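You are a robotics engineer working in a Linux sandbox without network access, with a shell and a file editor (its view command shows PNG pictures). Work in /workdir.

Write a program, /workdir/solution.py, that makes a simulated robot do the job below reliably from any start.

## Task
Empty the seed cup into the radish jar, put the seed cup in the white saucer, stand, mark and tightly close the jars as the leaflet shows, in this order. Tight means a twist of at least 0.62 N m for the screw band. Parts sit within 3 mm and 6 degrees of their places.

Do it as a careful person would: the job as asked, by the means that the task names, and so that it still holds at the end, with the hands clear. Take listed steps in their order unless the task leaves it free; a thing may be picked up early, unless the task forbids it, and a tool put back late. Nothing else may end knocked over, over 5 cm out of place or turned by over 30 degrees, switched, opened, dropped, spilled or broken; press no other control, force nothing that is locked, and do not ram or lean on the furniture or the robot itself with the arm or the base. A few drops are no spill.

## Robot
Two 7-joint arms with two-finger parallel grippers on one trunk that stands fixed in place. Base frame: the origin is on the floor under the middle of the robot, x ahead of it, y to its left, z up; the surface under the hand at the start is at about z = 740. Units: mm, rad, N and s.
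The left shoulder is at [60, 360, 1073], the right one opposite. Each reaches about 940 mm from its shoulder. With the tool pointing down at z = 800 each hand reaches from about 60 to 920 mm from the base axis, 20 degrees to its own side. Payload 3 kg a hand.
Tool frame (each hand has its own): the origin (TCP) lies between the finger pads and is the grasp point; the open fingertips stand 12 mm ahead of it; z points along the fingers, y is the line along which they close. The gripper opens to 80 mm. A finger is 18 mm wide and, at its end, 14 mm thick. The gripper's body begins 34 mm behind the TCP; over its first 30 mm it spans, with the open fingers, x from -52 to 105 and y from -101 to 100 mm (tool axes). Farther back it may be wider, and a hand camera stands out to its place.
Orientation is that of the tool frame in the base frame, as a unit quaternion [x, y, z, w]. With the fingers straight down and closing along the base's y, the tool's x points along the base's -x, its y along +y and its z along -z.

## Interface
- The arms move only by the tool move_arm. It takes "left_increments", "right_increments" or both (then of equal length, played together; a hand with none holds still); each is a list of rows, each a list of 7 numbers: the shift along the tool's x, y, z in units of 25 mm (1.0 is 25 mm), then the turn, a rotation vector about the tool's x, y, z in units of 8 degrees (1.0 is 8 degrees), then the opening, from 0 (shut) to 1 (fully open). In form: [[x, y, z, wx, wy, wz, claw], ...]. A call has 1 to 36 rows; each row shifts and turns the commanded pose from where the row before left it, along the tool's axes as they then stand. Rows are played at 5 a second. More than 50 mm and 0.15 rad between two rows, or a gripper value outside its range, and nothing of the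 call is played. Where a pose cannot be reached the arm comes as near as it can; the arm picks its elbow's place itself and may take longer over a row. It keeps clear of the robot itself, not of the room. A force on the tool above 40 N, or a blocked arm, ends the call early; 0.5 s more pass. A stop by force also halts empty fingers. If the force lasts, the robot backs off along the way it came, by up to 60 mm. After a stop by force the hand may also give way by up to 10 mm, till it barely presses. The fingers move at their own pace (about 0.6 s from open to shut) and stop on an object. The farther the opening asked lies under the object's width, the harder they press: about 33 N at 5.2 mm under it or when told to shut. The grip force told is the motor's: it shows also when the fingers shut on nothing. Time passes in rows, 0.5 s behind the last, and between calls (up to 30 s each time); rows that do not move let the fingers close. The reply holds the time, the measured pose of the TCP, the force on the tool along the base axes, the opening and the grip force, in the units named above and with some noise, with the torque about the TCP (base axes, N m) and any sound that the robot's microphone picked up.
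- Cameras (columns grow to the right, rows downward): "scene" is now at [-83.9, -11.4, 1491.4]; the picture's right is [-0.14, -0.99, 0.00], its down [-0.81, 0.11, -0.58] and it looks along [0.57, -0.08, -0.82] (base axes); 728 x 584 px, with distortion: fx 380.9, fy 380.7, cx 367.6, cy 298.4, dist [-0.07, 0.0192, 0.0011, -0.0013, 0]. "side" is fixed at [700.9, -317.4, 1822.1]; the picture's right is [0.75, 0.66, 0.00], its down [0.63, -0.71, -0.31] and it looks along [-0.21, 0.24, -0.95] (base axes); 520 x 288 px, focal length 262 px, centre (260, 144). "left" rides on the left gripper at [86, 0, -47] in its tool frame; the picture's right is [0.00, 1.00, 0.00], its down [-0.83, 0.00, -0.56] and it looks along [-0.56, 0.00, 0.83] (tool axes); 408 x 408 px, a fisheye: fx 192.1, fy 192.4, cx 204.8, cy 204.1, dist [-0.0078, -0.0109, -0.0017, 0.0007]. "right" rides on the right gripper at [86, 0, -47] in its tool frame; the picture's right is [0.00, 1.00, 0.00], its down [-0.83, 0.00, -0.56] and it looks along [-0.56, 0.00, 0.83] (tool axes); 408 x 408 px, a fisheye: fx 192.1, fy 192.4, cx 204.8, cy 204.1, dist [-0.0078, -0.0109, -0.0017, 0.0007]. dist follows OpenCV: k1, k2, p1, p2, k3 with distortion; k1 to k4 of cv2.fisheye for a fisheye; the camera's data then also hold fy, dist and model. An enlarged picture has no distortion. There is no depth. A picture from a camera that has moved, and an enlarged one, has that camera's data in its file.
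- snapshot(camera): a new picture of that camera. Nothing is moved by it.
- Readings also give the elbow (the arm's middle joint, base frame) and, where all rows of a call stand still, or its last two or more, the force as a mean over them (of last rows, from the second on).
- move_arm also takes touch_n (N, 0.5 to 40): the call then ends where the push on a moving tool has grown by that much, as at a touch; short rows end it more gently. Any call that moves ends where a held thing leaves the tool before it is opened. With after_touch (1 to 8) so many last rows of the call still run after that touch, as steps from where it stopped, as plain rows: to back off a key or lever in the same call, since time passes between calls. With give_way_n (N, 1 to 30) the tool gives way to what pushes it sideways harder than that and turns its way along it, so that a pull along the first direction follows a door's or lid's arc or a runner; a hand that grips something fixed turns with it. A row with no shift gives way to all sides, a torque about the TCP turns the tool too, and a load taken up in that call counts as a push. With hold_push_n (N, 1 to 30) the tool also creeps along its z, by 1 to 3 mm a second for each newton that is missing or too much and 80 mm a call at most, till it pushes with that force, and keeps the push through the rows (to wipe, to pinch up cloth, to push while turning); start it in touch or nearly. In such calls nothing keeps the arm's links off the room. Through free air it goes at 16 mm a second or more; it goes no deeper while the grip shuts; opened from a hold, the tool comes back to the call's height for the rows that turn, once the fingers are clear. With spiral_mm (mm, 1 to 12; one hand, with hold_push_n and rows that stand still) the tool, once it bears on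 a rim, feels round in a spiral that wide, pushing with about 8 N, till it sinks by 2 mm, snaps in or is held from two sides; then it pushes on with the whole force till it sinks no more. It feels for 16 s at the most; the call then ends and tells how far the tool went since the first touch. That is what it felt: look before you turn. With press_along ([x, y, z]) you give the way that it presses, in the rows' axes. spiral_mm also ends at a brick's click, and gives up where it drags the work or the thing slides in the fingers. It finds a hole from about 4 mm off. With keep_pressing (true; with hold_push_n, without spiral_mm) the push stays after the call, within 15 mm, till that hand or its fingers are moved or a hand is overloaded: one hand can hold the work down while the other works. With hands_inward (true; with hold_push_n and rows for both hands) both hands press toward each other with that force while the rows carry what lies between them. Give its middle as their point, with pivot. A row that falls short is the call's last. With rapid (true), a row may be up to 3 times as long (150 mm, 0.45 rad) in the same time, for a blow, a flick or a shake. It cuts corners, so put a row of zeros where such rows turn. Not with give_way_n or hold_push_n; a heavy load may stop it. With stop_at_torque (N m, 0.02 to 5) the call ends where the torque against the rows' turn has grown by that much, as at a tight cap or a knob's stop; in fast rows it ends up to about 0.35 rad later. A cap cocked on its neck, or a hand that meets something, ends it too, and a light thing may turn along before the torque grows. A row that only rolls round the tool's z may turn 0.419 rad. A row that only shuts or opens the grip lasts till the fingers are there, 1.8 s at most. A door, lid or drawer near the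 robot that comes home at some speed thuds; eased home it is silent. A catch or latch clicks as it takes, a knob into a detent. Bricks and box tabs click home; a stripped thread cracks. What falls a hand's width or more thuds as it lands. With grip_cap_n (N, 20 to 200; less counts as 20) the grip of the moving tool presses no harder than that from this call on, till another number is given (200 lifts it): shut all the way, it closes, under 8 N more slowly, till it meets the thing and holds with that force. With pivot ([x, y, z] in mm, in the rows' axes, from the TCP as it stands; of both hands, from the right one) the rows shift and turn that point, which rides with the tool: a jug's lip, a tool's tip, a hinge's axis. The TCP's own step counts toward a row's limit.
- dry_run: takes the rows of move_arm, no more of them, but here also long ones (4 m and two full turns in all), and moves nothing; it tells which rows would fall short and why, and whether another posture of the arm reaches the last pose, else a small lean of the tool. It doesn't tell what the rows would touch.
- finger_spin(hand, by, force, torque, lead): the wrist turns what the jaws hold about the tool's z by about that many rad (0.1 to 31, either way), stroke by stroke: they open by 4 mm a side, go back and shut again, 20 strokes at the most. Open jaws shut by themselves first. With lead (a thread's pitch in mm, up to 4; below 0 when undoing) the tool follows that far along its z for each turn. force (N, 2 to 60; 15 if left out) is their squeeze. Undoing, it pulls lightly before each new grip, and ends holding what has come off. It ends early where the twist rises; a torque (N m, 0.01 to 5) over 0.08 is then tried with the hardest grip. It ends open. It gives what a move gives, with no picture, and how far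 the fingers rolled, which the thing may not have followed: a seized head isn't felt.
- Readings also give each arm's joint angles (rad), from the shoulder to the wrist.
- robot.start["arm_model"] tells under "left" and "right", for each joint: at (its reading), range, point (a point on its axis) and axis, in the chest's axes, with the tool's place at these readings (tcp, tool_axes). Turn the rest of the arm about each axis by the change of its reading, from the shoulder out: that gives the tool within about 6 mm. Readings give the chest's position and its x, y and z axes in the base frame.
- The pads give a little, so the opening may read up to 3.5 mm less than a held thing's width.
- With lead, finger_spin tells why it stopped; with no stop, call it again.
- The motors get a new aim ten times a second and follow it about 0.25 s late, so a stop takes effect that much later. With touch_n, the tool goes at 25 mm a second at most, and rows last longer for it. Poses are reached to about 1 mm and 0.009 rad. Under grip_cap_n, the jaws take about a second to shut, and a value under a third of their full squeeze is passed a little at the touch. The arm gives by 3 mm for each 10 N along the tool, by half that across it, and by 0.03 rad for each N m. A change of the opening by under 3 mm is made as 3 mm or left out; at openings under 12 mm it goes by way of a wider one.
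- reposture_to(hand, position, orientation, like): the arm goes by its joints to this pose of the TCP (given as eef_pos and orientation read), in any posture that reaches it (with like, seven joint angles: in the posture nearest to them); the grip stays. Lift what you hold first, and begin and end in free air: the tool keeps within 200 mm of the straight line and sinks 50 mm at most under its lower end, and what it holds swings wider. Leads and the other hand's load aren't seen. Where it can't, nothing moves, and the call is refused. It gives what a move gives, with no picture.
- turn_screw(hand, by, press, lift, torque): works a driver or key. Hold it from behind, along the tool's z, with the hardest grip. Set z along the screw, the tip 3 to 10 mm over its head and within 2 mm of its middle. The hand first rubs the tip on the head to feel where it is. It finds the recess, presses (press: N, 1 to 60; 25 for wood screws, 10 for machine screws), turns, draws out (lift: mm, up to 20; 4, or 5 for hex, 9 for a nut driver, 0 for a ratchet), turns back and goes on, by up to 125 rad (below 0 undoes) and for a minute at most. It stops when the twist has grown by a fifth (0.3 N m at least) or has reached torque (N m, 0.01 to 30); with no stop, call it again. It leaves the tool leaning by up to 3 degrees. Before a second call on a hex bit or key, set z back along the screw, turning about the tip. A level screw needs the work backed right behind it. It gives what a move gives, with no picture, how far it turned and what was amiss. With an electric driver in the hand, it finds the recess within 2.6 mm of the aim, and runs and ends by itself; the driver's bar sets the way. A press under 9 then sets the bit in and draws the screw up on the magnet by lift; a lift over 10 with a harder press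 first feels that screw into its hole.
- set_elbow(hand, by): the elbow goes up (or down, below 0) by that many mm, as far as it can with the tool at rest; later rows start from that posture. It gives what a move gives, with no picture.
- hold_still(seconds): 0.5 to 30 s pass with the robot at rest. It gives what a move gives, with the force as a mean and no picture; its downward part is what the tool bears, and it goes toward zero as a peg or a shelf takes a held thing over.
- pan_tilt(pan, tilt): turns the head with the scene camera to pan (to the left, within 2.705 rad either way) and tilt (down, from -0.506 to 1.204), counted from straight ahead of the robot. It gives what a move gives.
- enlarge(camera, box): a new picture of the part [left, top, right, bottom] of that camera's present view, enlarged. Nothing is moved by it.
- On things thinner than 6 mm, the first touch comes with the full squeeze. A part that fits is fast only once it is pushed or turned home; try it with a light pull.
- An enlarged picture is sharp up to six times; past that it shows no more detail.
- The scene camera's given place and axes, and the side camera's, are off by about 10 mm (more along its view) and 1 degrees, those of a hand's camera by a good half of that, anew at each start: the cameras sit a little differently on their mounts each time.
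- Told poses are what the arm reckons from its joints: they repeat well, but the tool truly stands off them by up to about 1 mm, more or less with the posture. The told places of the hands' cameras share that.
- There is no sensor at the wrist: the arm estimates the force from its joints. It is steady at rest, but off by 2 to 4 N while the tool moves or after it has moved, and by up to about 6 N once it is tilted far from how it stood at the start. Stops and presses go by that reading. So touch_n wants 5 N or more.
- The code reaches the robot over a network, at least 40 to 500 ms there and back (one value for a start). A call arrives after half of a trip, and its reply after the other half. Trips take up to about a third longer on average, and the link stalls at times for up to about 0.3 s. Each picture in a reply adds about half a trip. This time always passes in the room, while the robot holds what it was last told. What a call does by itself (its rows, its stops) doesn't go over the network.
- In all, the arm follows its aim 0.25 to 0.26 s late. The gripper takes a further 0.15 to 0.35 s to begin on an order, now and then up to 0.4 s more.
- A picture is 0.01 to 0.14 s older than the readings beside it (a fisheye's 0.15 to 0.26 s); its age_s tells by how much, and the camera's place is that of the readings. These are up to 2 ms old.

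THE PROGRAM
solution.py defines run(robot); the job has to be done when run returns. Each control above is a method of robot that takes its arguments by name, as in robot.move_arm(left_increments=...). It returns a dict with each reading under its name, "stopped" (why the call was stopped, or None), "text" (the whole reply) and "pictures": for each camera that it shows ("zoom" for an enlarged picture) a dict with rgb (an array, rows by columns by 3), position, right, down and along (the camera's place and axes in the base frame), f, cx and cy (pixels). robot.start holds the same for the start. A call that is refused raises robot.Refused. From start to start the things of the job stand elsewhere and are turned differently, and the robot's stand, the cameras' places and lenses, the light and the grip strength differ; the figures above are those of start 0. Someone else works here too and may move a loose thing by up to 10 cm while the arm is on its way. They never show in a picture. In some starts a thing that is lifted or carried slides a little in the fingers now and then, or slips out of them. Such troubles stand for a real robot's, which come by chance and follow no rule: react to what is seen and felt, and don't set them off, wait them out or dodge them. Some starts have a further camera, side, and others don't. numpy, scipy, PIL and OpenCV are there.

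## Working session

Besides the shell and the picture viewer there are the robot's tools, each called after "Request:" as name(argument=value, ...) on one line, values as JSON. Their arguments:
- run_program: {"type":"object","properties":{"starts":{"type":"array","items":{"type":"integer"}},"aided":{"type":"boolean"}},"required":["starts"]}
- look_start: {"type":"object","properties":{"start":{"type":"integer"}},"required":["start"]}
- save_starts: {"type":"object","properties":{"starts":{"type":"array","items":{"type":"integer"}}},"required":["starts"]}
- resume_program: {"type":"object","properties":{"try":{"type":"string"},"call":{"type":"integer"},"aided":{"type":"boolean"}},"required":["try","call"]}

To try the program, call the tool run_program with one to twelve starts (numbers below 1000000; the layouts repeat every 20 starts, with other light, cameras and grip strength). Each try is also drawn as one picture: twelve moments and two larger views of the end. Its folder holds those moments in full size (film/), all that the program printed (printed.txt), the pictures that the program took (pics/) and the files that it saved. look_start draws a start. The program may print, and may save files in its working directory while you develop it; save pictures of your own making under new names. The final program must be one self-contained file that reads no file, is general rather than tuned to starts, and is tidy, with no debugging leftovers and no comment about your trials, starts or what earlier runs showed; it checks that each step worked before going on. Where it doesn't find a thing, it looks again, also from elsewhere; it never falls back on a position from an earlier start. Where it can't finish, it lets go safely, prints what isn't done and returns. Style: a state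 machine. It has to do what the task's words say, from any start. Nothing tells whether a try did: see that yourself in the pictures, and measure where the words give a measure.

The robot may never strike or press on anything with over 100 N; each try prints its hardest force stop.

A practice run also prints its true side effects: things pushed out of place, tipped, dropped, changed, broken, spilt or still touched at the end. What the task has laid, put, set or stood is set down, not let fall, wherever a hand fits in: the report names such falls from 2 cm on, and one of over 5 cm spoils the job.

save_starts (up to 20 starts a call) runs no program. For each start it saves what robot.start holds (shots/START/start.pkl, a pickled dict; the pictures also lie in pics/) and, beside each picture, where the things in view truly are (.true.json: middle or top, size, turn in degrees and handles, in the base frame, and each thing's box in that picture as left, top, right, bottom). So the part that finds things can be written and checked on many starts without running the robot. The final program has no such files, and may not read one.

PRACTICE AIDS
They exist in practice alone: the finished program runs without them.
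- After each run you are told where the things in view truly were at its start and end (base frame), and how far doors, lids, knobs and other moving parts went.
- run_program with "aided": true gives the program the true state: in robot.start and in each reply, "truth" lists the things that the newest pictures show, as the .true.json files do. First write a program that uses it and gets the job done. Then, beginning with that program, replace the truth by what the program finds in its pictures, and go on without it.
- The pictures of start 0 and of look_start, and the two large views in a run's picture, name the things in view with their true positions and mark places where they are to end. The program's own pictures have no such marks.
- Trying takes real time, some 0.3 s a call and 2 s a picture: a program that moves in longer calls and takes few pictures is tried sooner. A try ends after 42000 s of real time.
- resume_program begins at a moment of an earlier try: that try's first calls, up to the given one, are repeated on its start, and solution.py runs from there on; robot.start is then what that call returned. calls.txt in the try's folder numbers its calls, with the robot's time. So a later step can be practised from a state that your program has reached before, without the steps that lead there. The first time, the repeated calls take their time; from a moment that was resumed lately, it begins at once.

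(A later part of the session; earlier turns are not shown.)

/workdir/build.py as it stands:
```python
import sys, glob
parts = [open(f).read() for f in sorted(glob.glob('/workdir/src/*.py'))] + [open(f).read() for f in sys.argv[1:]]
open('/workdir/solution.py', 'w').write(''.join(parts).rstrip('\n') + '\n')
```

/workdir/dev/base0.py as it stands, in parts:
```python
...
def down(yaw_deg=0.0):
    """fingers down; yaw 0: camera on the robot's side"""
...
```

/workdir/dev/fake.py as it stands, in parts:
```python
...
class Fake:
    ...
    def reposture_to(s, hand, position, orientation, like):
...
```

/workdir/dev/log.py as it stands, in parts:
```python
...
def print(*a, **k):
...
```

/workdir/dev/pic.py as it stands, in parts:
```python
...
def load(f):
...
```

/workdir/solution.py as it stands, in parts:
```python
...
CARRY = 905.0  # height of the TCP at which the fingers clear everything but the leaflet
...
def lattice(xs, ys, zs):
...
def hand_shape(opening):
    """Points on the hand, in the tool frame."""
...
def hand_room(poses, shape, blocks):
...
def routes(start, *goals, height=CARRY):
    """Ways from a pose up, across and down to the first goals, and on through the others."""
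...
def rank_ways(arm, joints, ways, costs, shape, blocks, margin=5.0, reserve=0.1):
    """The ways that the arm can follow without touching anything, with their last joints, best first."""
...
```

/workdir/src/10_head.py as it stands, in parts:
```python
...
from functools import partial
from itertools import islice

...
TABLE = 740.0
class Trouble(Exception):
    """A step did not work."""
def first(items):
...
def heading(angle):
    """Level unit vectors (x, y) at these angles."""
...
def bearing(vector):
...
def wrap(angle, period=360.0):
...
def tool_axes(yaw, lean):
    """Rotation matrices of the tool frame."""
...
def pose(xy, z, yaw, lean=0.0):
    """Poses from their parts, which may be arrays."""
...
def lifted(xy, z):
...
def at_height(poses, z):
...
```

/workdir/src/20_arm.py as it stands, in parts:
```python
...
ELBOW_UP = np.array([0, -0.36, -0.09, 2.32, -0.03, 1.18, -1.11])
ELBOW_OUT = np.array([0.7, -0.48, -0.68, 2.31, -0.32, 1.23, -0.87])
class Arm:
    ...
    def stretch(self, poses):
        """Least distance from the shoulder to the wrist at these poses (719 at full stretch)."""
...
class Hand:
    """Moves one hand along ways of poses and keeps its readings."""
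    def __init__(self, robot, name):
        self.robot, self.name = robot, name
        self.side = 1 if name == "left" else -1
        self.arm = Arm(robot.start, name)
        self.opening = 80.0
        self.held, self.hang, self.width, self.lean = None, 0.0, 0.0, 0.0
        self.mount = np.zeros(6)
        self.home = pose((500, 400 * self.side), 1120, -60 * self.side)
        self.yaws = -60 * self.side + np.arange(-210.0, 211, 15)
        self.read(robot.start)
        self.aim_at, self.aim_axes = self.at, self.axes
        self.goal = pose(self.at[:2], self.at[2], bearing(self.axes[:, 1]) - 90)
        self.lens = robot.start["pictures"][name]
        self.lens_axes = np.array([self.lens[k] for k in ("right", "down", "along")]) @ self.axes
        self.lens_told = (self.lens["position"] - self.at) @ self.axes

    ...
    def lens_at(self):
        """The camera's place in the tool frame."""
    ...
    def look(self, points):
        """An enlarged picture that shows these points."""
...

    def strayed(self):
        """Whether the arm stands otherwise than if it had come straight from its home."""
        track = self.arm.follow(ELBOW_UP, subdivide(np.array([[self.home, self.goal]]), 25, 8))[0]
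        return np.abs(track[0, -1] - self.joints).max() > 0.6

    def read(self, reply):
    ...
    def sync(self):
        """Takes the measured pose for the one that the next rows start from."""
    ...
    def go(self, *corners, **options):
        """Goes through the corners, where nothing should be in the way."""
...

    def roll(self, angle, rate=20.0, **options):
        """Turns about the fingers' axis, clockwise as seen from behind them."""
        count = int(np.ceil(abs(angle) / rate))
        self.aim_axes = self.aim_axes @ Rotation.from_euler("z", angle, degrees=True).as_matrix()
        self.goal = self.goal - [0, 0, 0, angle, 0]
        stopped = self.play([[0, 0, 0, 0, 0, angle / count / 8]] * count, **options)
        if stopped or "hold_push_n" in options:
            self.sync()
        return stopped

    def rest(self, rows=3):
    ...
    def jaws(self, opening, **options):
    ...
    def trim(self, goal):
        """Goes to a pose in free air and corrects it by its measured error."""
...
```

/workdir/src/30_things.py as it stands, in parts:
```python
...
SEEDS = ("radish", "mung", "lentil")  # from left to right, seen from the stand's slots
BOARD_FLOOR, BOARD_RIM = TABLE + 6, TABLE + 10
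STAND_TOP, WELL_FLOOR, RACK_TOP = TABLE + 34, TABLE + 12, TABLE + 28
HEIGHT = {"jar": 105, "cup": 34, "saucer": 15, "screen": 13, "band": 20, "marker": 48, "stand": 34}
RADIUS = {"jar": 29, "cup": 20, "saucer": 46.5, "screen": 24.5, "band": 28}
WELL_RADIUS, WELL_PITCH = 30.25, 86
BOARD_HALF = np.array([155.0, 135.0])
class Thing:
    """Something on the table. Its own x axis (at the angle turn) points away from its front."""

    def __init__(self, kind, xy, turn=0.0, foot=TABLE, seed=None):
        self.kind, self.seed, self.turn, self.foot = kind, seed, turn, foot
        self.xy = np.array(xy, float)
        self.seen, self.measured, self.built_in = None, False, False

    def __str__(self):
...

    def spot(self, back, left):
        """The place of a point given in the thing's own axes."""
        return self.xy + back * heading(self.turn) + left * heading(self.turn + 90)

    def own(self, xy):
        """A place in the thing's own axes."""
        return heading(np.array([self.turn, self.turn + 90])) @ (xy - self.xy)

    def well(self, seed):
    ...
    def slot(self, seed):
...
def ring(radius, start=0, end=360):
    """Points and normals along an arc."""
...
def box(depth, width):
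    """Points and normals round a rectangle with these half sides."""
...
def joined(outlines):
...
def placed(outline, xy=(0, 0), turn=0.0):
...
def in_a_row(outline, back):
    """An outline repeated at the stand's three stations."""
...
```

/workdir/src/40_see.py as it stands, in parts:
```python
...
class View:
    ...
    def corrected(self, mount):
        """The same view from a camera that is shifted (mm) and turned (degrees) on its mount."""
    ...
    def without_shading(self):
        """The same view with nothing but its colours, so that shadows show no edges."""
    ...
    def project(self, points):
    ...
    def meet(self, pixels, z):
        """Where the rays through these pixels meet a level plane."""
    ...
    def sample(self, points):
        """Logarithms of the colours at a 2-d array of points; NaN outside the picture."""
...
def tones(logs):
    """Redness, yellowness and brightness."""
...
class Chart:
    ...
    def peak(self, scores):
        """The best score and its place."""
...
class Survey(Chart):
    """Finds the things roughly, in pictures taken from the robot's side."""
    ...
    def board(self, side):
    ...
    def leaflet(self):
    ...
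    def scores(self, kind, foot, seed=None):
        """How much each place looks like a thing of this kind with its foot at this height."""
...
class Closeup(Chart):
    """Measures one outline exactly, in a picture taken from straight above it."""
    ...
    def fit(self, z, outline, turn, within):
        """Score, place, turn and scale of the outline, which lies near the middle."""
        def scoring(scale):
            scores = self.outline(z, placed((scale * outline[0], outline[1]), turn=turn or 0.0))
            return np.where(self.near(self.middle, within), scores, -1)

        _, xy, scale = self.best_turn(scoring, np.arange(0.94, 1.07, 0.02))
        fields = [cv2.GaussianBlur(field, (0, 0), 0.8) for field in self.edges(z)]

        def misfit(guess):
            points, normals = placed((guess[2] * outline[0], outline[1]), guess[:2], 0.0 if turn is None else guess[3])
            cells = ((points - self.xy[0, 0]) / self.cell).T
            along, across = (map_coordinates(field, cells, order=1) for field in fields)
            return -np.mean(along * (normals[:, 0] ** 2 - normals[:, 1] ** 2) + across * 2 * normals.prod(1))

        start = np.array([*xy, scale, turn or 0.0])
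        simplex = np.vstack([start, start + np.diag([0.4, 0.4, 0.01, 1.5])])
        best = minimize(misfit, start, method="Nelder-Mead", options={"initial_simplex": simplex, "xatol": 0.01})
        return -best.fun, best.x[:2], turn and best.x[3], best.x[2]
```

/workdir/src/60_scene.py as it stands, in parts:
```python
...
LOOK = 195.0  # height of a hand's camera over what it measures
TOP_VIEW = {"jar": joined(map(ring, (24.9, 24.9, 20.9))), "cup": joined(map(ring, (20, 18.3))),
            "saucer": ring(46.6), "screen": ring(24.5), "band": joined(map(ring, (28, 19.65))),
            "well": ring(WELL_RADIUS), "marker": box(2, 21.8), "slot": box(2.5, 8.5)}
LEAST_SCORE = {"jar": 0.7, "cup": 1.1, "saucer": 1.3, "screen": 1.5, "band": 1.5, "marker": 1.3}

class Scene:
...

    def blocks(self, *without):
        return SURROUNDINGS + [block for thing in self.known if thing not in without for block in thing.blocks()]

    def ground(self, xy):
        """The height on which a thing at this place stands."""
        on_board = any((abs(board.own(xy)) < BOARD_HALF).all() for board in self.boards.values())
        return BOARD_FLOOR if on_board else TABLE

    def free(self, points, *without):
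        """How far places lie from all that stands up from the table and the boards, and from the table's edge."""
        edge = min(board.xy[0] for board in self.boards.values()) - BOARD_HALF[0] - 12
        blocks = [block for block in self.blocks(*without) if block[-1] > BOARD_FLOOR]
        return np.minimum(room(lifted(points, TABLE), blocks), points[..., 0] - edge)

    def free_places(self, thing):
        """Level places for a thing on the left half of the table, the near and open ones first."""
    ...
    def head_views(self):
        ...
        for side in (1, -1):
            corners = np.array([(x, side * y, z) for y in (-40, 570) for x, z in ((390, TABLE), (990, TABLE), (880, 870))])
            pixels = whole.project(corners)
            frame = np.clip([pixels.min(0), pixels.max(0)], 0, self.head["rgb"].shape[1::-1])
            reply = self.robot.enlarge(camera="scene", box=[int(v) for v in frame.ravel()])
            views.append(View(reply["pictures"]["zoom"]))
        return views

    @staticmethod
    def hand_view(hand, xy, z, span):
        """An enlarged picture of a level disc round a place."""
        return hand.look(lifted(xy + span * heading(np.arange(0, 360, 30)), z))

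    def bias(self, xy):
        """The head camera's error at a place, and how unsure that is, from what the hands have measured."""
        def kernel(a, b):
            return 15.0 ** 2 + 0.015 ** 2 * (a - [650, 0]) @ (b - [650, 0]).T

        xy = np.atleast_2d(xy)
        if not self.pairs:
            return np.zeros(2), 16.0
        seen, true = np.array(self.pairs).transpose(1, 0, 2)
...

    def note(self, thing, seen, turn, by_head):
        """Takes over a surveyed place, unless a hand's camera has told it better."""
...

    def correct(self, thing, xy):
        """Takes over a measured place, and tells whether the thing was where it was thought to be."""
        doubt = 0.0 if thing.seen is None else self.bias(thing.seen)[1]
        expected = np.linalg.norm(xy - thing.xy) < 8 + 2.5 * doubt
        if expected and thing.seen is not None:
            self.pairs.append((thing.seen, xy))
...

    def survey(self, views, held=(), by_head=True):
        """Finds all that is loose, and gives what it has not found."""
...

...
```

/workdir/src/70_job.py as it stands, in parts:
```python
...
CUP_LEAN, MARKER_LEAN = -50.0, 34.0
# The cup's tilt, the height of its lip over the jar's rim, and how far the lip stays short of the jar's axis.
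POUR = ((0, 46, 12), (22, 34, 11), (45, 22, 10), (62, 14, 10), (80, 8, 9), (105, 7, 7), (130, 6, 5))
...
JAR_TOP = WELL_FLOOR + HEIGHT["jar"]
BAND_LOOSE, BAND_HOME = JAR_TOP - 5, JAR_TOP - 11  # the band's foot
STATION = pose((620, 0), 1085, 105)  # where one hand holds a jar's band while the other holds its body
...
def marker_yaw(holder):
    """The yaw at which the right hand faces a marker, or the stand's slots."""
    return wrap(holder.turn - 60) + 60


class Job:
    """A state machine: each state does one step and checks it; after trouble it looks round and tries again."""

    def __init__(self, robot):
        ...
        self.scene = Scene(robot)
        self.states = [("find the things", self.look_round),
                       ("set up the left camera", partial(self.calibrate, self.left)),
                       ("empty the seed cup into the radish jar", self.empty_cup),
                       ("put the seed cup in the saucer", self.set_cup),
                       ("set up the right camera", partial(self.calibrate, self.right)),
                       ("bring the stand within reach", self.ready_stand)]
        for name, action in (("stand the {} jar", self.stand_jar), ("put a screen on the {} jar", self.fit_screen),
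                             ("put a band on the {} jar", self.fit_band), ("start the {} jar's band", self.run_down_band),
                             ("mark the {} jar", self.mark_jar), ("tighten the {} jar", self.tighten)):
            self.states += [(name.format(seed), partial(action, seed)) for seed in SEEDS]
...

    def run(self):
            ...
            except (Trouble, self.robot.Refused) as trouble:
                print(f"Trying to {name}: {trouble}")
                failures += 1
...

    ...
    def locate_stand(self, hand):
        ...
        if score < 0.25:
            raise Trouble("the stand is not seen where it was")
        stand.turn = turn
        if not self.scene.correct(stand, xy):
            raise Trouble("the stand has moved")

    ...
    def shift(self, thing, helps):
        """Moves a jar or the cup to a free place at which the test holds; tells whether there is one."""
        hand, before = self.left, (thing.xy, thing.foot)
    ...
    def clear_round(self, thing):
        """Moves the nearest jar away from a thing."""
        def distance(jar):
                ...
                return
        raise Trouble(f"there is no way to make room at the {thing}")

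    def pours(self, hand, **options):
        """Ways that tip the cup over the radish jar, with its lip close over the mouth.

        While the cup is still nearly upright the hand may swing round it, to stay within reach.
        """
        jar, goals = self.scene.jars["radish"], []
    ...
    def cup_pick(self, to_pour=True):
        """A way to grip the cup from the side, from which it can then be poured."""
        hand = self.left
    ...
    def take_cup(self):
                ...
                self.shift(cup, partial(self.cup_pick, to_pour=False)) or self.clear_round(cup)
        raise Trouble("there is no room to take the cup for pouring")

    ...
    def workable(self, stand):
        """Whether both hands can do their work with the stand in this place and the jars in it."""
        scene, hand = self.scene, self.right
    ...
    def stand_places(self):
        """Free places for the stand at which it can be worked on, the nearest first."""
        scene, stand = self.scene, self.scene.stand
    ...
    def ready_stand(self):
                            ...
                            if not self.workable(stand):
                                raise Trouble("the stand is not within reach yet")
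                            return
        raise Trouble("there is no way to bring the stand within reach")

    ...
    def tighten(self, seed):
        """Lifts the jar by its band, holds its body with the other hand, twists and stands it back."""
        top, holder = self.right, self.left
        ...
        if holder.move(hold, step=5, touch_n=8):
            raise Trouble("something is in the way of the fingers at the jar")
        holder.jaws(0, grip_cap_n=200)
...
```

View /workdir/pics/m.png

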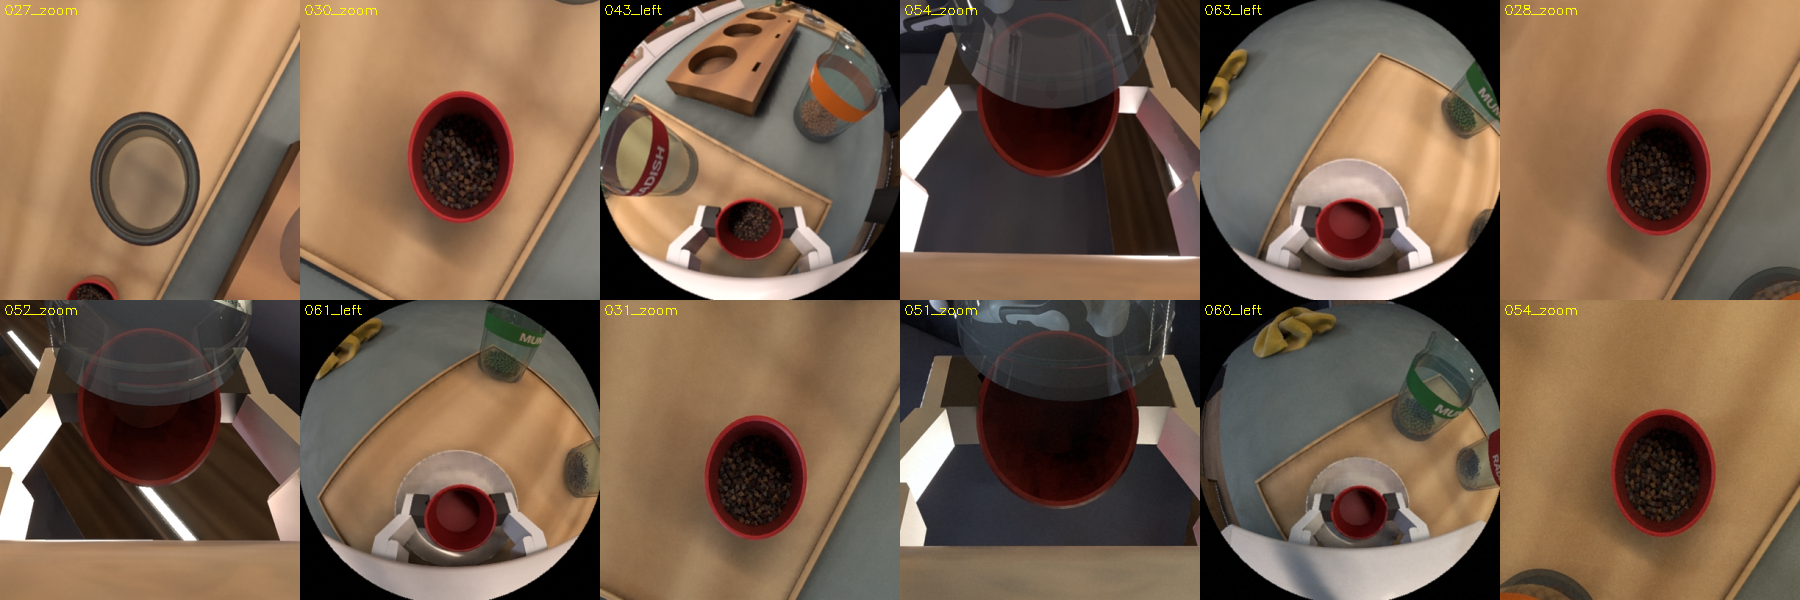

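```bash
cd /workdir && grep -B4 -A8 "Trying" runs/015_start41/log.txt runs/015_start40/log.txt runs/014_start2/printed.txt 2>/dev/null | cut -c1-190 | head -60; grep -B3 -A6 "Trying to stand\|Trying to empty\|Trying to put the\|Trying to put a screen" runs/015_start4[34]/log.txt | cut -c1-190 | head -40; cat dev/fake.py dev/ff.sh
```

```text
runs/015_start41/log.txt-[101 175s]   measure well [531.9   5.9] moved [ 0.3 -0.4] dz 0.4 err None
runs/015_start41/log.txt-[107 184s]    seated [532.5   6.  852. ] goal 852.0 Fz 0.1 true-tcp [  0.5   0.  -47. ] tilt 0 yaw 23.0 [752.0, 857.0] gap 47.7
runs/015_start41/log.txt-[109 186s] stand the mung jar
runs/015_start41/log.txt-[112 190s]   measure jar [710. 391.] moved [-2.3  0.9] dz -1.5 err [1. 0.]
runs/015_start41/log.txt:Trying to stand the mung jar: the left fingers are 0 mm apart, not on the mung jar
runs/015_start41/log.txt-[127 209s] stand the mung jar
runs/015_start41/log.txt-[130 217s]   measure jar [672.9 327. ] moved [-2.   0.7] dz 0.2 err [0.9 1. ]
runs/015_start41/log.txt-[139 228s]    took mung jar [-60.   0.] true-tcp [  0.2   0.1 -47.1] tilt 0 yaw -17.0 [759.0, 864.0] gap 48.8
runs/015_start41/log.txt-[142 234s]   measure well [615.7 -16. ] moved [ 0.9 -0.7] dz 0.4 err None
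runs/015_start41/log.txt-[148 243s]    seated [616.  -16.3 852. ] goal 852.0 Fz -1.7 true-tcp [ -1.    0.3 -47. ] tilt 0 yaw -17.0 [752.0, 857.0] gap 48.8
runs/015_start41/log.txt-[150 245s] stand the lentil jar
runs/015_start41/log.txt-[153 248s]   measure jar [517.6 104.6] moved [-3.6 -0.9] dz 2.1 err [1.6 0.6]
runs/015_start41/log.txt-[162 259s]    took lentil jar [-60.   0.] true-tcp [ -0.3   0.2 -47.1] tilt 0 yaw 85.0 [753.0, 858.0] gap 48.8
--
runs/014_start2/printed.txt-[243 417s]   measure screen [630.2   7.2] moved [ 0.3 -0.1] dz 1.0 err [-0.8  0.2]
runs/014_start2/printed.txt-   [248] stopped: stopped in row 10 (right hand): the force on the tool changed by as much as was asked; the commanded pose now lies on the row's line, as far alo
runs/014_start2/printed.txt-[250 443s]    seated [634.3   8.4 868.3] goal 868.3 Fz 9.4 true-tcp [ 0.7 -0.4 -6.3] tilt 1 yaw 13.0 [851.0, 874.0] gap 54.7
runs/014_start2/printed.txt-[252 447s] put a band on the lentil jar
runs/014_start2/printed.txt:Trying to put a band on the lentil jar: no band is seen where it was
runs/014_start2/printed.txt-[267 467s] put a band on the lentil jar
runs/014_start2/printed.txt-[270 475s]   measure band [ 685.  -432.5] moved [-0.1  0.2] dz 0.4 err [-1.  -0.5]
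runs/014_start2/printed.txt-[279 487s]    took band [75.  0.] true-tcp [-0.2  1.  -7.7] tilt 0 yaw 89.0 [761.0, 781.0] gap 54.7
runs/014_start2/printed.txt-[282 493s]   measure screen [631.7 -78.8] moved [ 0.  -0.5] dz 0.8 err [-1.3  0.2]
runs/014_start2/printed.txt-   [287] stopped: stopped in row 7 (right hand): the force on the tool changed by as much as was asked; the commanded pose now lies on the row's line, as far alon
runs/014_start2/printed.txt-[289 519s]    seated [633.2 -76.4 869.7] goal 869.7 Fz 7.8 true-tcp [-0.2  1.4 -7.7] tilt 1 yaw 85.0 [852.0, 873.0] gap 54.7
runs/014_start2/printed.txt-[291 522s] start the radish jar's band
runs/014_start2/printed.txt-stroke 866.2 863.3 [-0.3 -0.3 -0.2] [ 1.3 -2.3 10.3]
--
runs/014_start2/printed.txt-[368 677s]   measure slot [573.3  93.1] moved [ 0.9 -0.7] dz -2.2 err None
runs/014_start2/printed.txt-[374 686s]   measure marker [ 781.1 -431.1] moved [-6.9 -4.2] dz 4.6 err [-9.9 -5.1]
runs/014_start2/printed.txt-[383 700s]    took radish marker [-0.7 34. ] true-tcp [ 10.4   0.1 -16.6] tilt 0 yaw -92.0 [760.0, 808.0] gap 43.3
runs/014_start2/printed.txt-   [388] stopped: stopped in row 6 (right hand): the force on the tool changed by as much as was asked; the commanded pose now lies on the row's line, as far alon
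runs/014_start2/printed.txt:Trying to mark the radish jar: the radish marker stops 22 mm over its seat
runs/014_start2/printed.txt-[394 738s] mark the radish jar
runs/014_start2/printed.txt-[397 747s]   measure slot [573.4  93.3] moved [ 1.1 -0.5] dz -2.1 err None
runs/014_start2/printed.txt-   [402] stopped: stopped in row 5 (right hand): the force on the tool changed by as much as was asked; the commanded pose now lies on the row's line, as far alon
runs/014_start2/printed.txt:Trying to mark the radish jar: the radish marker stops 21 mm over its seat
runs/014_start2/printed.txt-[408 782s] mark the radish jar
runs/014_start2/printed.txt-[411 791s]   measure slot [573.2  93.3] moved [ 0.9 -0.5] dz -2.0 err None
runs/014_start2/printed.txt-   [416] stopped: stopped in row 5 (right hand): the force on the tool changed by as much as was asked; the commanded pose now lies on the row's line, as far alon
runs/014_start2/printed.txt:Trying to mark the radish jar: the radish marker stops 21 mm over its seat
runs/014_start2/printed.txt-[422 826s] mark the radish jar
runs/014_start2/printed.txt-[425 836s]   measure slot [573.2  93.4] moved [ 0.9 -0.4] dz -0.2 err None
runs/014_start2/printed.txt-   [430] stopped: stopped in row 6 (right hand): the force on the tool changed by as much as was asked; the commanded pose now lies on the row's line, as far alon
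runs/014_start2/printed.txt:Trying to mark the radish jar: the radish marker stops 20 mm over its seat
runs/014_start2/printed.txt-Not done: mark the radish jar; mark the mung jar; mark the lentil jar; tighten the radish jar; tighten the mung jar; tighten the lentil jar; take the hands away
runs/014_start2/printed.txt-[431 862s] end
"""Kinematic stand-in: checks planning only. usage: fake.py layouts [jitter seed]"""
import sys, pickle, time, io, contextlib; sys.path.insert(0,'/workdir')
import solution as S
from solution import *
LAY = pickle.load(open('/workdir/dev/lay.pkl','rb'))
class Fake:
    class Refused(Exception): pass
    def __init__(s, n):
        s.start = pickle.load(open(f'/workdir/shots/{n}/start.pkl','rb')); s.t = 0; s.calls = 0; s.spare = 9; s.tw = 0
        s.arm = {h: Arm(s.start, h) for h in ('left','right')}; s.q = {h: np.array(s.start[h+'_joint angles']) for h in s.arm}
        s.cmd = {h: (np.array(s.start[h+'_eef_pos']), Rotation.from_quat(s.start[h+'_orientation']).as_matrix()) for h in s.arm}; s.gap = dict(left=80., right=80.); s.width = {}
    def reply(s):
        r = dict(stopped=None, text=''); s.calls += 1
        for h in s.arm:
            p, R = s.cmd[h]; r.update({h+'_eef_pos': p, h+'_orientation': Rotation.from_matrix(R).as_quat(), h+'_joint angles': s.q[h], h+'_contact_force': [0,0,0], h+'_moment': [0,0,s.tw*(1 if h=='right' else -1)], h+'_finger_gap': s.gap[h]})
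        return r
    def move_arm(s, left_increments=None, right_increments=None, **kw):
        for h, rows in (('left', left_increments), ('right', right_increments)):
            if not rows: continue
            assert len(rows) <= 36; p, R = s.cmd[h]; P = []
            for r in rows:
                r = np.array(r); a = np.linalg.norm(r[3:6])*np.radians(8)
                assert np.linalg.norm(r[:3])*25 <= 50 and (a <= 0.15 or (a <= 0.419 and not r[[0,1,2,3,4]].any())), r
                p = p + R @ r[:3]*25; R = R @ Rotation.from_rotvec(r[3:6]*8, degrees=True).as_matrix()
                P.append([*p, bearing(R[:,1])-90, np.degrees(np.arctan2(-R[2,0], -R[2,2]))])
                if s.gap['left'] == 56.5: s.tw += r[5]*0.8
            tr, _, miss = s.arm[h].follow(s.q[h], np.array([P])); s.q[h] = tr[0,-1]; s.cmd[h] = (p, R); s.t += len(rows)*0.2+0.7
            sp = np.minimum(tr-s.arm[h].limits[:,0], s.arm[h].limits[:,1]-tr)
            if sp.min() < 0.08 or miss.max() > 12: print('   LIMIT', s.state, h, np.round(P[-1]), sp.min((0,1)).round(2), miss.max().round())
            s.gap[h] = rows[-1][6]*80 if rows[-1][6] else (56.5 if P[-1][4] > 88 else s.width[h])

        return s.reply()
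    def reposture_to(s, hand, position, orientation, like):
        s.cmd[hand] = (np.array(position), Rotation.from_quat(orientation).as_matrix()); R = s.cmd[hand][1]
        s.q[hand] = s.arm[hand].follow(np.array(like), np.array([[[*position, bearing(R[:,1])-90, 0]]*5]))[0][0,-1]; s.t += 2; return s.reply()
    def hold_still(s, seconds): s.t += seconds; return s.reply()
def jitter(L, seed):
    import copy; L = copy.deepcopy(L); rng = np.random.default_rng(seed)
    items = [(L,'cup',20), (L,'saucer',47)] + [(L['jars'],k,29) for k in SEEDS] + [(L['screens'],k,25) for k in range(3)] + [(L['bands'],k,28) for k in range(3)]
    for d, k, r in [items[i] for i in rng.permutation(len(items))[:6]]:
        for _ in range(50):
            xy = np.array(d[k]) + rng.uniform(30,100)*heading(rng.uniform(0,360)); st = Thing('stand', *L['stand']); ok = room(lifted(xy[None], 741), st.blocks() + Thing('leaflet', *L['leaflet']).blocks()[:1] + Thing('band board', *L['band board']).blocks()[-1:]).min() > r+12
            ok &= all(np.linalg.norm(xy-e[j]) > r+q+12 for e, j, q in items if (e is not d or j != k)) and xy[0] > L['band board'][0][0]-165
            for b in ('jar board', 'band board'):
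                o = (abs(Thing(b, *L[b]).own(xy)) - BOARD_HALF).max(); ok &= abs(o) > r-2
            if ok: d[k] = xy; break
    return L
class FakeJob(Job):
    def look_round(s):
        s.park_both(); sc, L = s.scene, s.L
        if sc.known: return
        sc.boards = {1: Thing('jar board', *L['jar board']), -1: Thing('band board', *L['band board'])}; sc.leaflet = Thing('leaflet', *L['leaflet']); sc.stand = Thing('stand', *L['stand'])
        sc.known += [*sc.boards.values(), sc.leaflet, sc.stand]
        for t, xy in [(sc.saucer, L['saucer']), (sc.cup, L['cup'])] + [x for k, n in enumerate(SEEDS) for x in ((sc.jars[n], L['jars'][n]), (sc.markers[n], L['markers'][n]), (sc.screens[n], L['screens'][k]), (sc.bands[n], L['bands'][k]))]:
            t.xy = np.array(xy, float); t.foot = sc.ground(t.xy); t.turn = L['band board'][1] if t.kind == 'marker' else 0.; sc.known.append(t)
    def calibrate(s, hand): pass
    def measure(s, hand, kind, xy, z, turn=None, prefer=None, within=20.):
        s.hover(hand, xy, z, hand.yaws, prefer); return xy, turn, z
    def locate_stand(s, hand): s.hover(hand, s.scene.stand.xy, STAND_TOP+100, hand.yaws)
    def run_down_band(s, seed): s.robot.width['right'] = 55.5; super().run_down_band(seed)
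    def take(s, hand, thing, way, grip):
        s.robot.width[hand.name] = grip[1]; s.notes.append(f'{thing}:{way[-1,3]:.0f}' + (f'/{way[-1,4]:.0f}' if way[-1,4] else '')); super().take(hand, thing, way, grip)
def trial(n, seed=None):
    r = Fake(n); j = FakeJob(r); j.L = LAY[n] if seed is None else jitter(LAY[n], seed*100+n); j.scene.hand_view = lambda *a: None; j.notes = []; t0 = time.time()
    def wrapped(name, f):
        def g(): r.state = name; f()
        return g
    j.states = [(a, wrapped(a, b)) for a, b in j.states]
    out = io.StringIO()
    with contextlib.redirect_stdout(out): j.run()
    lines = [l[:130] for l in dict.fromkeys(out.getvalue().split('\n')) if l.startswith(('Try', 'Done', '   LIMIT'))]; lines = lines[:1] + lines[1:][-1:]
    st = j.scene.stand; print(n, f'{r.t:.0f}s {r.calls} calls cpu {time.time()-t0:.0f}', 'stand', j.L['stand'], '->', st.xy.round(), round(st.turn), j.notes[:-15], *lines, flush=True)
if __name__ == '__main__':
    for n in eval(sys.argv[1]): trial(n, int(sys.argv[2]) if len(sys.argv) > 2 else None)
def diag(arm, joints, ways, costs, shape, blocks, margin=5):
    poses = subdivide(ways, 25, 8); track, links, miss = arm.follow(joints, poses)
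    sp = np.minimum(track - arm.limits[:, 0], arm.limits[:, 1] - track).min(1); f = lambda v: ' '.join(f'{x:4.0f}' for x in v)
    forearm = links[:, :, :1] + np.linspace(0, 0.6, 4)[:, None] * np.diff(links, axis=2); forearm = forearm[..., None, :] + 60 * np.vstack([np.eye(3), -np.eye(3)])
    for k, v in dict(yaw=ways[:,-1,3], stretch=arm.stretch(ways).max(1), clear=hand_room(poses[:,5:], shape, blocks).min(1), spare=100*sp.min(1), which=sp.argmin(1)+1, miss=miss.max(1), jump=100*np.abs(np.diff(track, axis=1)).max((1, 2)), arm=room(forearm, blocks).min((1,2,3))).items(): print(f'{k:8}', f(v))
    print(); return iter([])
def setup(n, seed=None):
    r = Fake(n); j = FakeJob(r); j.L = LAY[n] if seed is None else jitter(LAY[n], seed*100+n); j.notes = []; r.state = ''; j.scene.hand_view = lambda *a: None; j.look_round(); return j
cd /workdir; python3 build.py
(OMP_NUM_THREADS=1 python3 dev/fake.py "range(0,20,2)" $1 > /tmp/a.txt 2>&1 & OMP_NUM_THREADS=1 python3 dev/fake.py "range(1,20,2)" $1 > /tmp/b.txt 2>&1; wait; cat /tmp/a.txt /tmp/b.txt | cut -c1-360)
```

```bash
cd /workdir && cp -r src /tmp/src_v1 && python3 - <<'EOF'
import re
p='src/30_things.py'; s=open(p).read()
s=s.replace('''    def __init__(self, kind, xy, turn=0.0, foot=TABLE, seed=None):
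        self.kind, self.seed, self.turn, self.foot = kind, seed, turn, foot
        self.xy = np.array(xy, float)
        self.seen, self.measured, self.built_in = None, False, False
''','''    def __init__(self, kind, xy=(0, 0), turn=0.0, seed=None):
        self.kind, self.seed = kind, seed
        self.xy, self.turn, self.foot = np.array(xy, float), turn, TABLE
        self.seen = None  # where the head's camera has seen it, till a hand's camera measures it
        self.measured, self.placed = False, False
''')
s=s.replace('''        """A place in the thing's own axes."""
        return heading(np.array([self.turn, self.turn + 90])) @ (xy - self.xy)
''','''        """Places in the thing's own axes."""
        return (xy - self.xy) @ heading(np.array([self.turn, self.turn + 90])).T
''')
open(p,'w').write(s)

p='src/60_scene.py'; s=open(p).read()
a=s.index('LEAST_SCORE ='); b=s.index('    def blocks(self')
s=s[:a]+'''LEAST_SCORE = {"jar": 0.7, "cup": 1.1, "saucer": 1.3, "screen": 1.5, "band": 1.5, "marker": 1.3,
               "jar board": 1.0, "band board": 1.0, "leaflet": 0.7, "stand": 1.0}


class Scene:
    """Keeps track of the things, by the head's camera and by the hands' cameras."""

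    def __init__(self, robot):
        self.robot = robot
        self.head, self.pairs, self.known = None, [], []
        self.boards = [Thing("jar board"), Thing("band board")]
        self.leaflet, self.stand, self.saucer, self.cup = map(Thing, ("leaflet", "stand", "saucer", "cup"))
        self.jars, self.markers = ({seed: Thing(kind, seed=seed) for seed in SEEDS} for kind in ("jar", "marker"))
        self.screens, self.bands = ({seed: Thing(kind) for seed in SEEDS} for kind in ("screen", "band"))
        self.fixtures = [*self.boards, self.leaflet]
        self.parts = [thing for group in (self.jars, self.markers, self.screens, self.bands) for thing in group.values()]

    def loose(self):
        """The things that are not at their last places yet."""
        return [thing for thing in (self.stand, self.saucer, self.cup, *self.parts) if not thing.placed]

    def pile(self, xy):
        """The round things that stand at a place, one on the other."""
        return [thing for thing in self.known if thing.kind in RADIUS and np.linalg.norm(thing.xy - xy) < 12]

'''+s[b:]
s=s.replace('''        on_board = any((abs(board.own(xy)) < BOARD_HALF).all() for board in self.boards.values())
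        return BOARD_FLOOR if on_board else TABLE
''','''        on_board = np.any([(abs(board.own(xy)) < BOARD_HALF).all(-1) for board in self.boards], axis=0)
        return np.where(on_board, BOARD_FLOOR, TABLE)[()]
''').replace('"""The height on which a thing at this place stands."""','"""The heights on which things at these places stand."""')
s=s.replace('for board in self.boards.values()) - BOARD_HALF','for board in self.boards) - BOARD_HALF')
s=s.replace('''    def note(self, thing, seen''','''    def doubt(self, thing):
        """How unsure a thing's place is."""
        if thing.seen is not None:
            return self.bias(thing.seen)[1]
        return 0.0 if thing.measured else 6.0

    def note(self, thing, seen''')
s=s.replace('''        doubt = 0.0 if thing.seen is None else self.bias(thing.seen)[1]
        expected = np.linalg.norm(xy - thing.xy) < 8 + 2.5 * doubt
''','''        expected = np.linalg.norm(xy - thing.xy) < 8 + 2.5 * self.doubt(thing)
''')
a=s.index('    def survey(self')
s=s[:a]+'''    def search(self, chart, places, thing, others):
        """The score, place and turn of the best match for a thing, away from the others."""
        if thing in self.boards:
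            return chart.board(1 if thing.kind == "jar board" else -1)
        if thing is self.leaflet:
            return chart.leaflet()
        if thing is self.stand:
            return chart.stand()
        if thing.kind == "marker":
            on_rack = (abs(self.boards[1].own(places) - [100, 0]) < [25, 110]).all(-1)
            return *chart.peak(chart.scores("marker", BOARD_FLOOR, thing.seed) * on_rack), self.boards[1].turn
        back, aside = np.moveaxis(self.leaflet.own(places), -1, 0)
        allowed = ((back < 0) | (abs(aside) > 260)) & (abs(places[..., 1]) < 570)
        if thing.kind not in ("screen", "band"):
            allowed &= places[..., 1] > -150
        for other in others:
            allowed &= np.linalg.norm(places - other.xy, axis=-1) > 38
        on_board, on_table = (chart.scores(thing.kind, foot, thing.seed) for foot in (BOARD_FLOOR, TABLE))
        return *chart.peak(np.where(self.ground(places) > TABLE, on_board, on_table) * allowed), 0.0

    def survey(self, views, things, by_head):
        """Looks for these things in the views, and gives those that it has not found."""
        chart, missing = Survey(views), list(things)
        places = chart.xy + by_head * self.bias((650, 0))[0]
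        for thing in things:
            others = [other for other in self.known if other.kind in RADIUS and other not in missing]
            score, xy, turn = self.search(chart, places, thing, others)
            if score > LEAST_SCORE[thing.kind]:
                self.note(thing, xy, float(turn), by_head)
                missing.remove(thing)
                if thing.kind in (*RADIUS, "marker"):
                    thing.foot = self.ground(thing.xy)
        return missing
'''
open(p,'w').write(s)

p='src/20_arm.py'; s=open(p).read()
s=s.replace('''        self.held, self.hang, self.width, self.lean = None, 0.0, 0.0, 0.0
''','''        self.held, self.origin = None, None  # the load, and the pose at which it was gripped
        self.hang, self.width = 0.0, 0.0  # how far the load hangs under the TCP, and the gap on it
''')
open(p,'w').write(s)
EOF
rm src/70_job.py
cat > src/70_work.py <<'EOF'

# ---------------------------------------------------------------- looking, taking and putting

# For each kind: the TCP's height over its foot, the gap when it is held, the opening round it, the grip's limit.
GRIP = {"cup": (24, 38.5, 54, 20), "jar": (98, 48.8, 66, 200), "stand": (27, 26.5, 42, 200),
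        "screen": (18.5, 47.5, 62, 20), "band": (18, 55.5, 69, 200), "marker": (40, 44, 58, 20)}
SPARE = 11.0  # how much the fingers open to let go
PROBES = 30  # how often a load is lowered in search of its seat
CLEAR_SCORE = 0.3  # the least score of an outline that is there


def next_probe(landings, yaw, pitch):
    """The nearest untried offset round the deepest landing. A load sits less surely across the fingers."""
    deepest = min(landing[2] for landing in landings)
    middle = first(landing[:2] for landing in landings if landing[2] < deepest + 3)
    steps = np.arange(-8, 8.1, 0.25)
    own = lattice(steps, steps, [0])[:, :2]
    spots = middle + own[np.argsort(np.hypot(0.6 * own[:, 0], own[:, 1]))] @ heading(np.array([yaw, yaw + 90]))
    apart = np.linalg.norm(spots[:, None] - np.array(landings)[:, :2], axis=2).min(1)
    return spots[np.argmax(apart > pitch)]


class Worker:
    """Both hands and what they know of the scene."""

    def __init__(self, robot):
        self.robot = robot
        self.left, self.right = self.hands = Hand(robot, "left"), Hand(robot, "right")
        self.scene = Scene(robot)

    # ------------------------------------------------------------ moving about

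    def options(self, hand, *goals, cost=0.0, without=(), opening=None, after=None, height=None, margin=5.0):
        """Ways to some of the goals, best first; after = (way, joints) plans on from another way's end."""
        start, joints = (after[0][-1], after[1]) if after else (hand.goal, hand.joints)
        ways = routes(start, *goals, height=height or CARRY + max(hand.hang - 12, 0))
        shape = hand_shape(opening or (hand.width + SPARE if hand.held else hand.opening))
        return rank_ways(hand.arm, joints, ways, cost, shape, self.scene.blocks(hand.held, *without), margin)

    def plan(self, hand, what, search, *arguments, **options):
        """The best way that a search finds: from where the hand is, or else by way of its home."""
        for way, _ in search(hand, *arguments, **options):
            return way
        for posture in (ELBOW_UP, ELBOW_OUT):
            for way, _ in search(hand, *arguments, after=([hand.home], posture), **options):
                self.park(hand, posture)
                return way
        raise Trouble(f"the {hand.name} hand has no free way to {what}")

    def travel(self, hand, corners):
        other = self.right if hand is self.left else self.left
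        if other.goal[1] * other.side < 300:
            self.park(other)
        hand.go(*corners, **({"step": 30, "turn": 7} if hand.held else {"step": 48, "turn": 8.3}))

    def approach(self, hand, way):
        """Follows a way to its last pose but one, going down with care."""
        self.travel(hand, way[1:-2])
        hand.go(way[-2], step=5, touch_n=10)
        hand.trim(way[-2])

    @staticmethod
    def park(hand, posture=None):
        if np.abs(hand.goal - hand.home).max() > 1:
            hand.go(*routes(hand.goal, hand.home, height=1000)[0, 1:], step=30 if hand.held else 48, turn=8.3)
        if posture is not None and np.abs(hand.joints - posture).max() > 0.1:
            hand.reposture(hand.home, posture)

    def park_both(self):
        for hand in sorted(self.hands, key=lambda hand: -hand.goal[2]):
            self.park(hand, None if hand.held else ELBOW_UP)

    # ------------------------------------------------------------ looking

    def look_round(self):
        """Finds the loose things with the head's camera, and with the hands' cameras where that fails."""
        scene = self.scene
        self.park_both()
        things = [thing for thing in scene.fixtures + scene.loose() if thing not in (self.left.held, self.right.held)]
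        missing = scene.survey(scene.head_views(), things, by_head=True)
        missing = [thing for thing in missing if thing not in scene.fixtures or thing not in scene.known]
        if missing:
            missing = scene.survey([view for hand in self.hands for view in self.overlook(hand)], missing, by_head=False)
        unknown = [str(thing) for thing in missing if thing not in scene.known]
        if unknown:
            raise Trouble("not in sight: " + ", ".join(unknown))

    def overlook(self, hand):
        """Pictures of the hand's half of the table."""
        if hand.held:
            return []
        hand.go(pose((450, 270 * hand.side), 1100, 0), step=48)
        hand.rest(2)
        views = [hand.look(lattice([x - 145, x + 145], hand.side * (y + np.array([-160, 160])), [TABLE, TABLE + 70]))
                 for x in (530, 800) for y in (130, 420)]
        self.park(hand)
        return views

    def hover(self, hand, xy, z, prefer=None):
        """Takes the hand's camera straight over a place."""
        height = max(z + LOOK + hand.lens_at[2], CARRY + max(hand.hang - 12, 0))
        goals = pose(xy - (tool_axes(hand.yaws, 0) @ hand.lens_at)[:, :2], height, hand.yaws)
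        cost = 0.0 if prefer is None else abs(hand.yaws - prefer) / 60
        self.travel(hand, self.plan(hand, "a view", self.options, goals, cost=cost)[1:])
        hand.rest(2)

    def sight(self, hand, kind, xy, z, turn=None, within=8.0):
        """Score, place, turn and height of an outline near a place, as seen from where the hand is."""
        outline = TOP_VIEW[kind]
        span = np.abs(outline[0]).max() + within + 4
        view = hand.look_at(xy, z, span)
        chart = Closeup(view.without_shading() if kind == "marker" else view, xy, span)
        score, xy, turn, scale = chart.fit(z, outline, turn, within)
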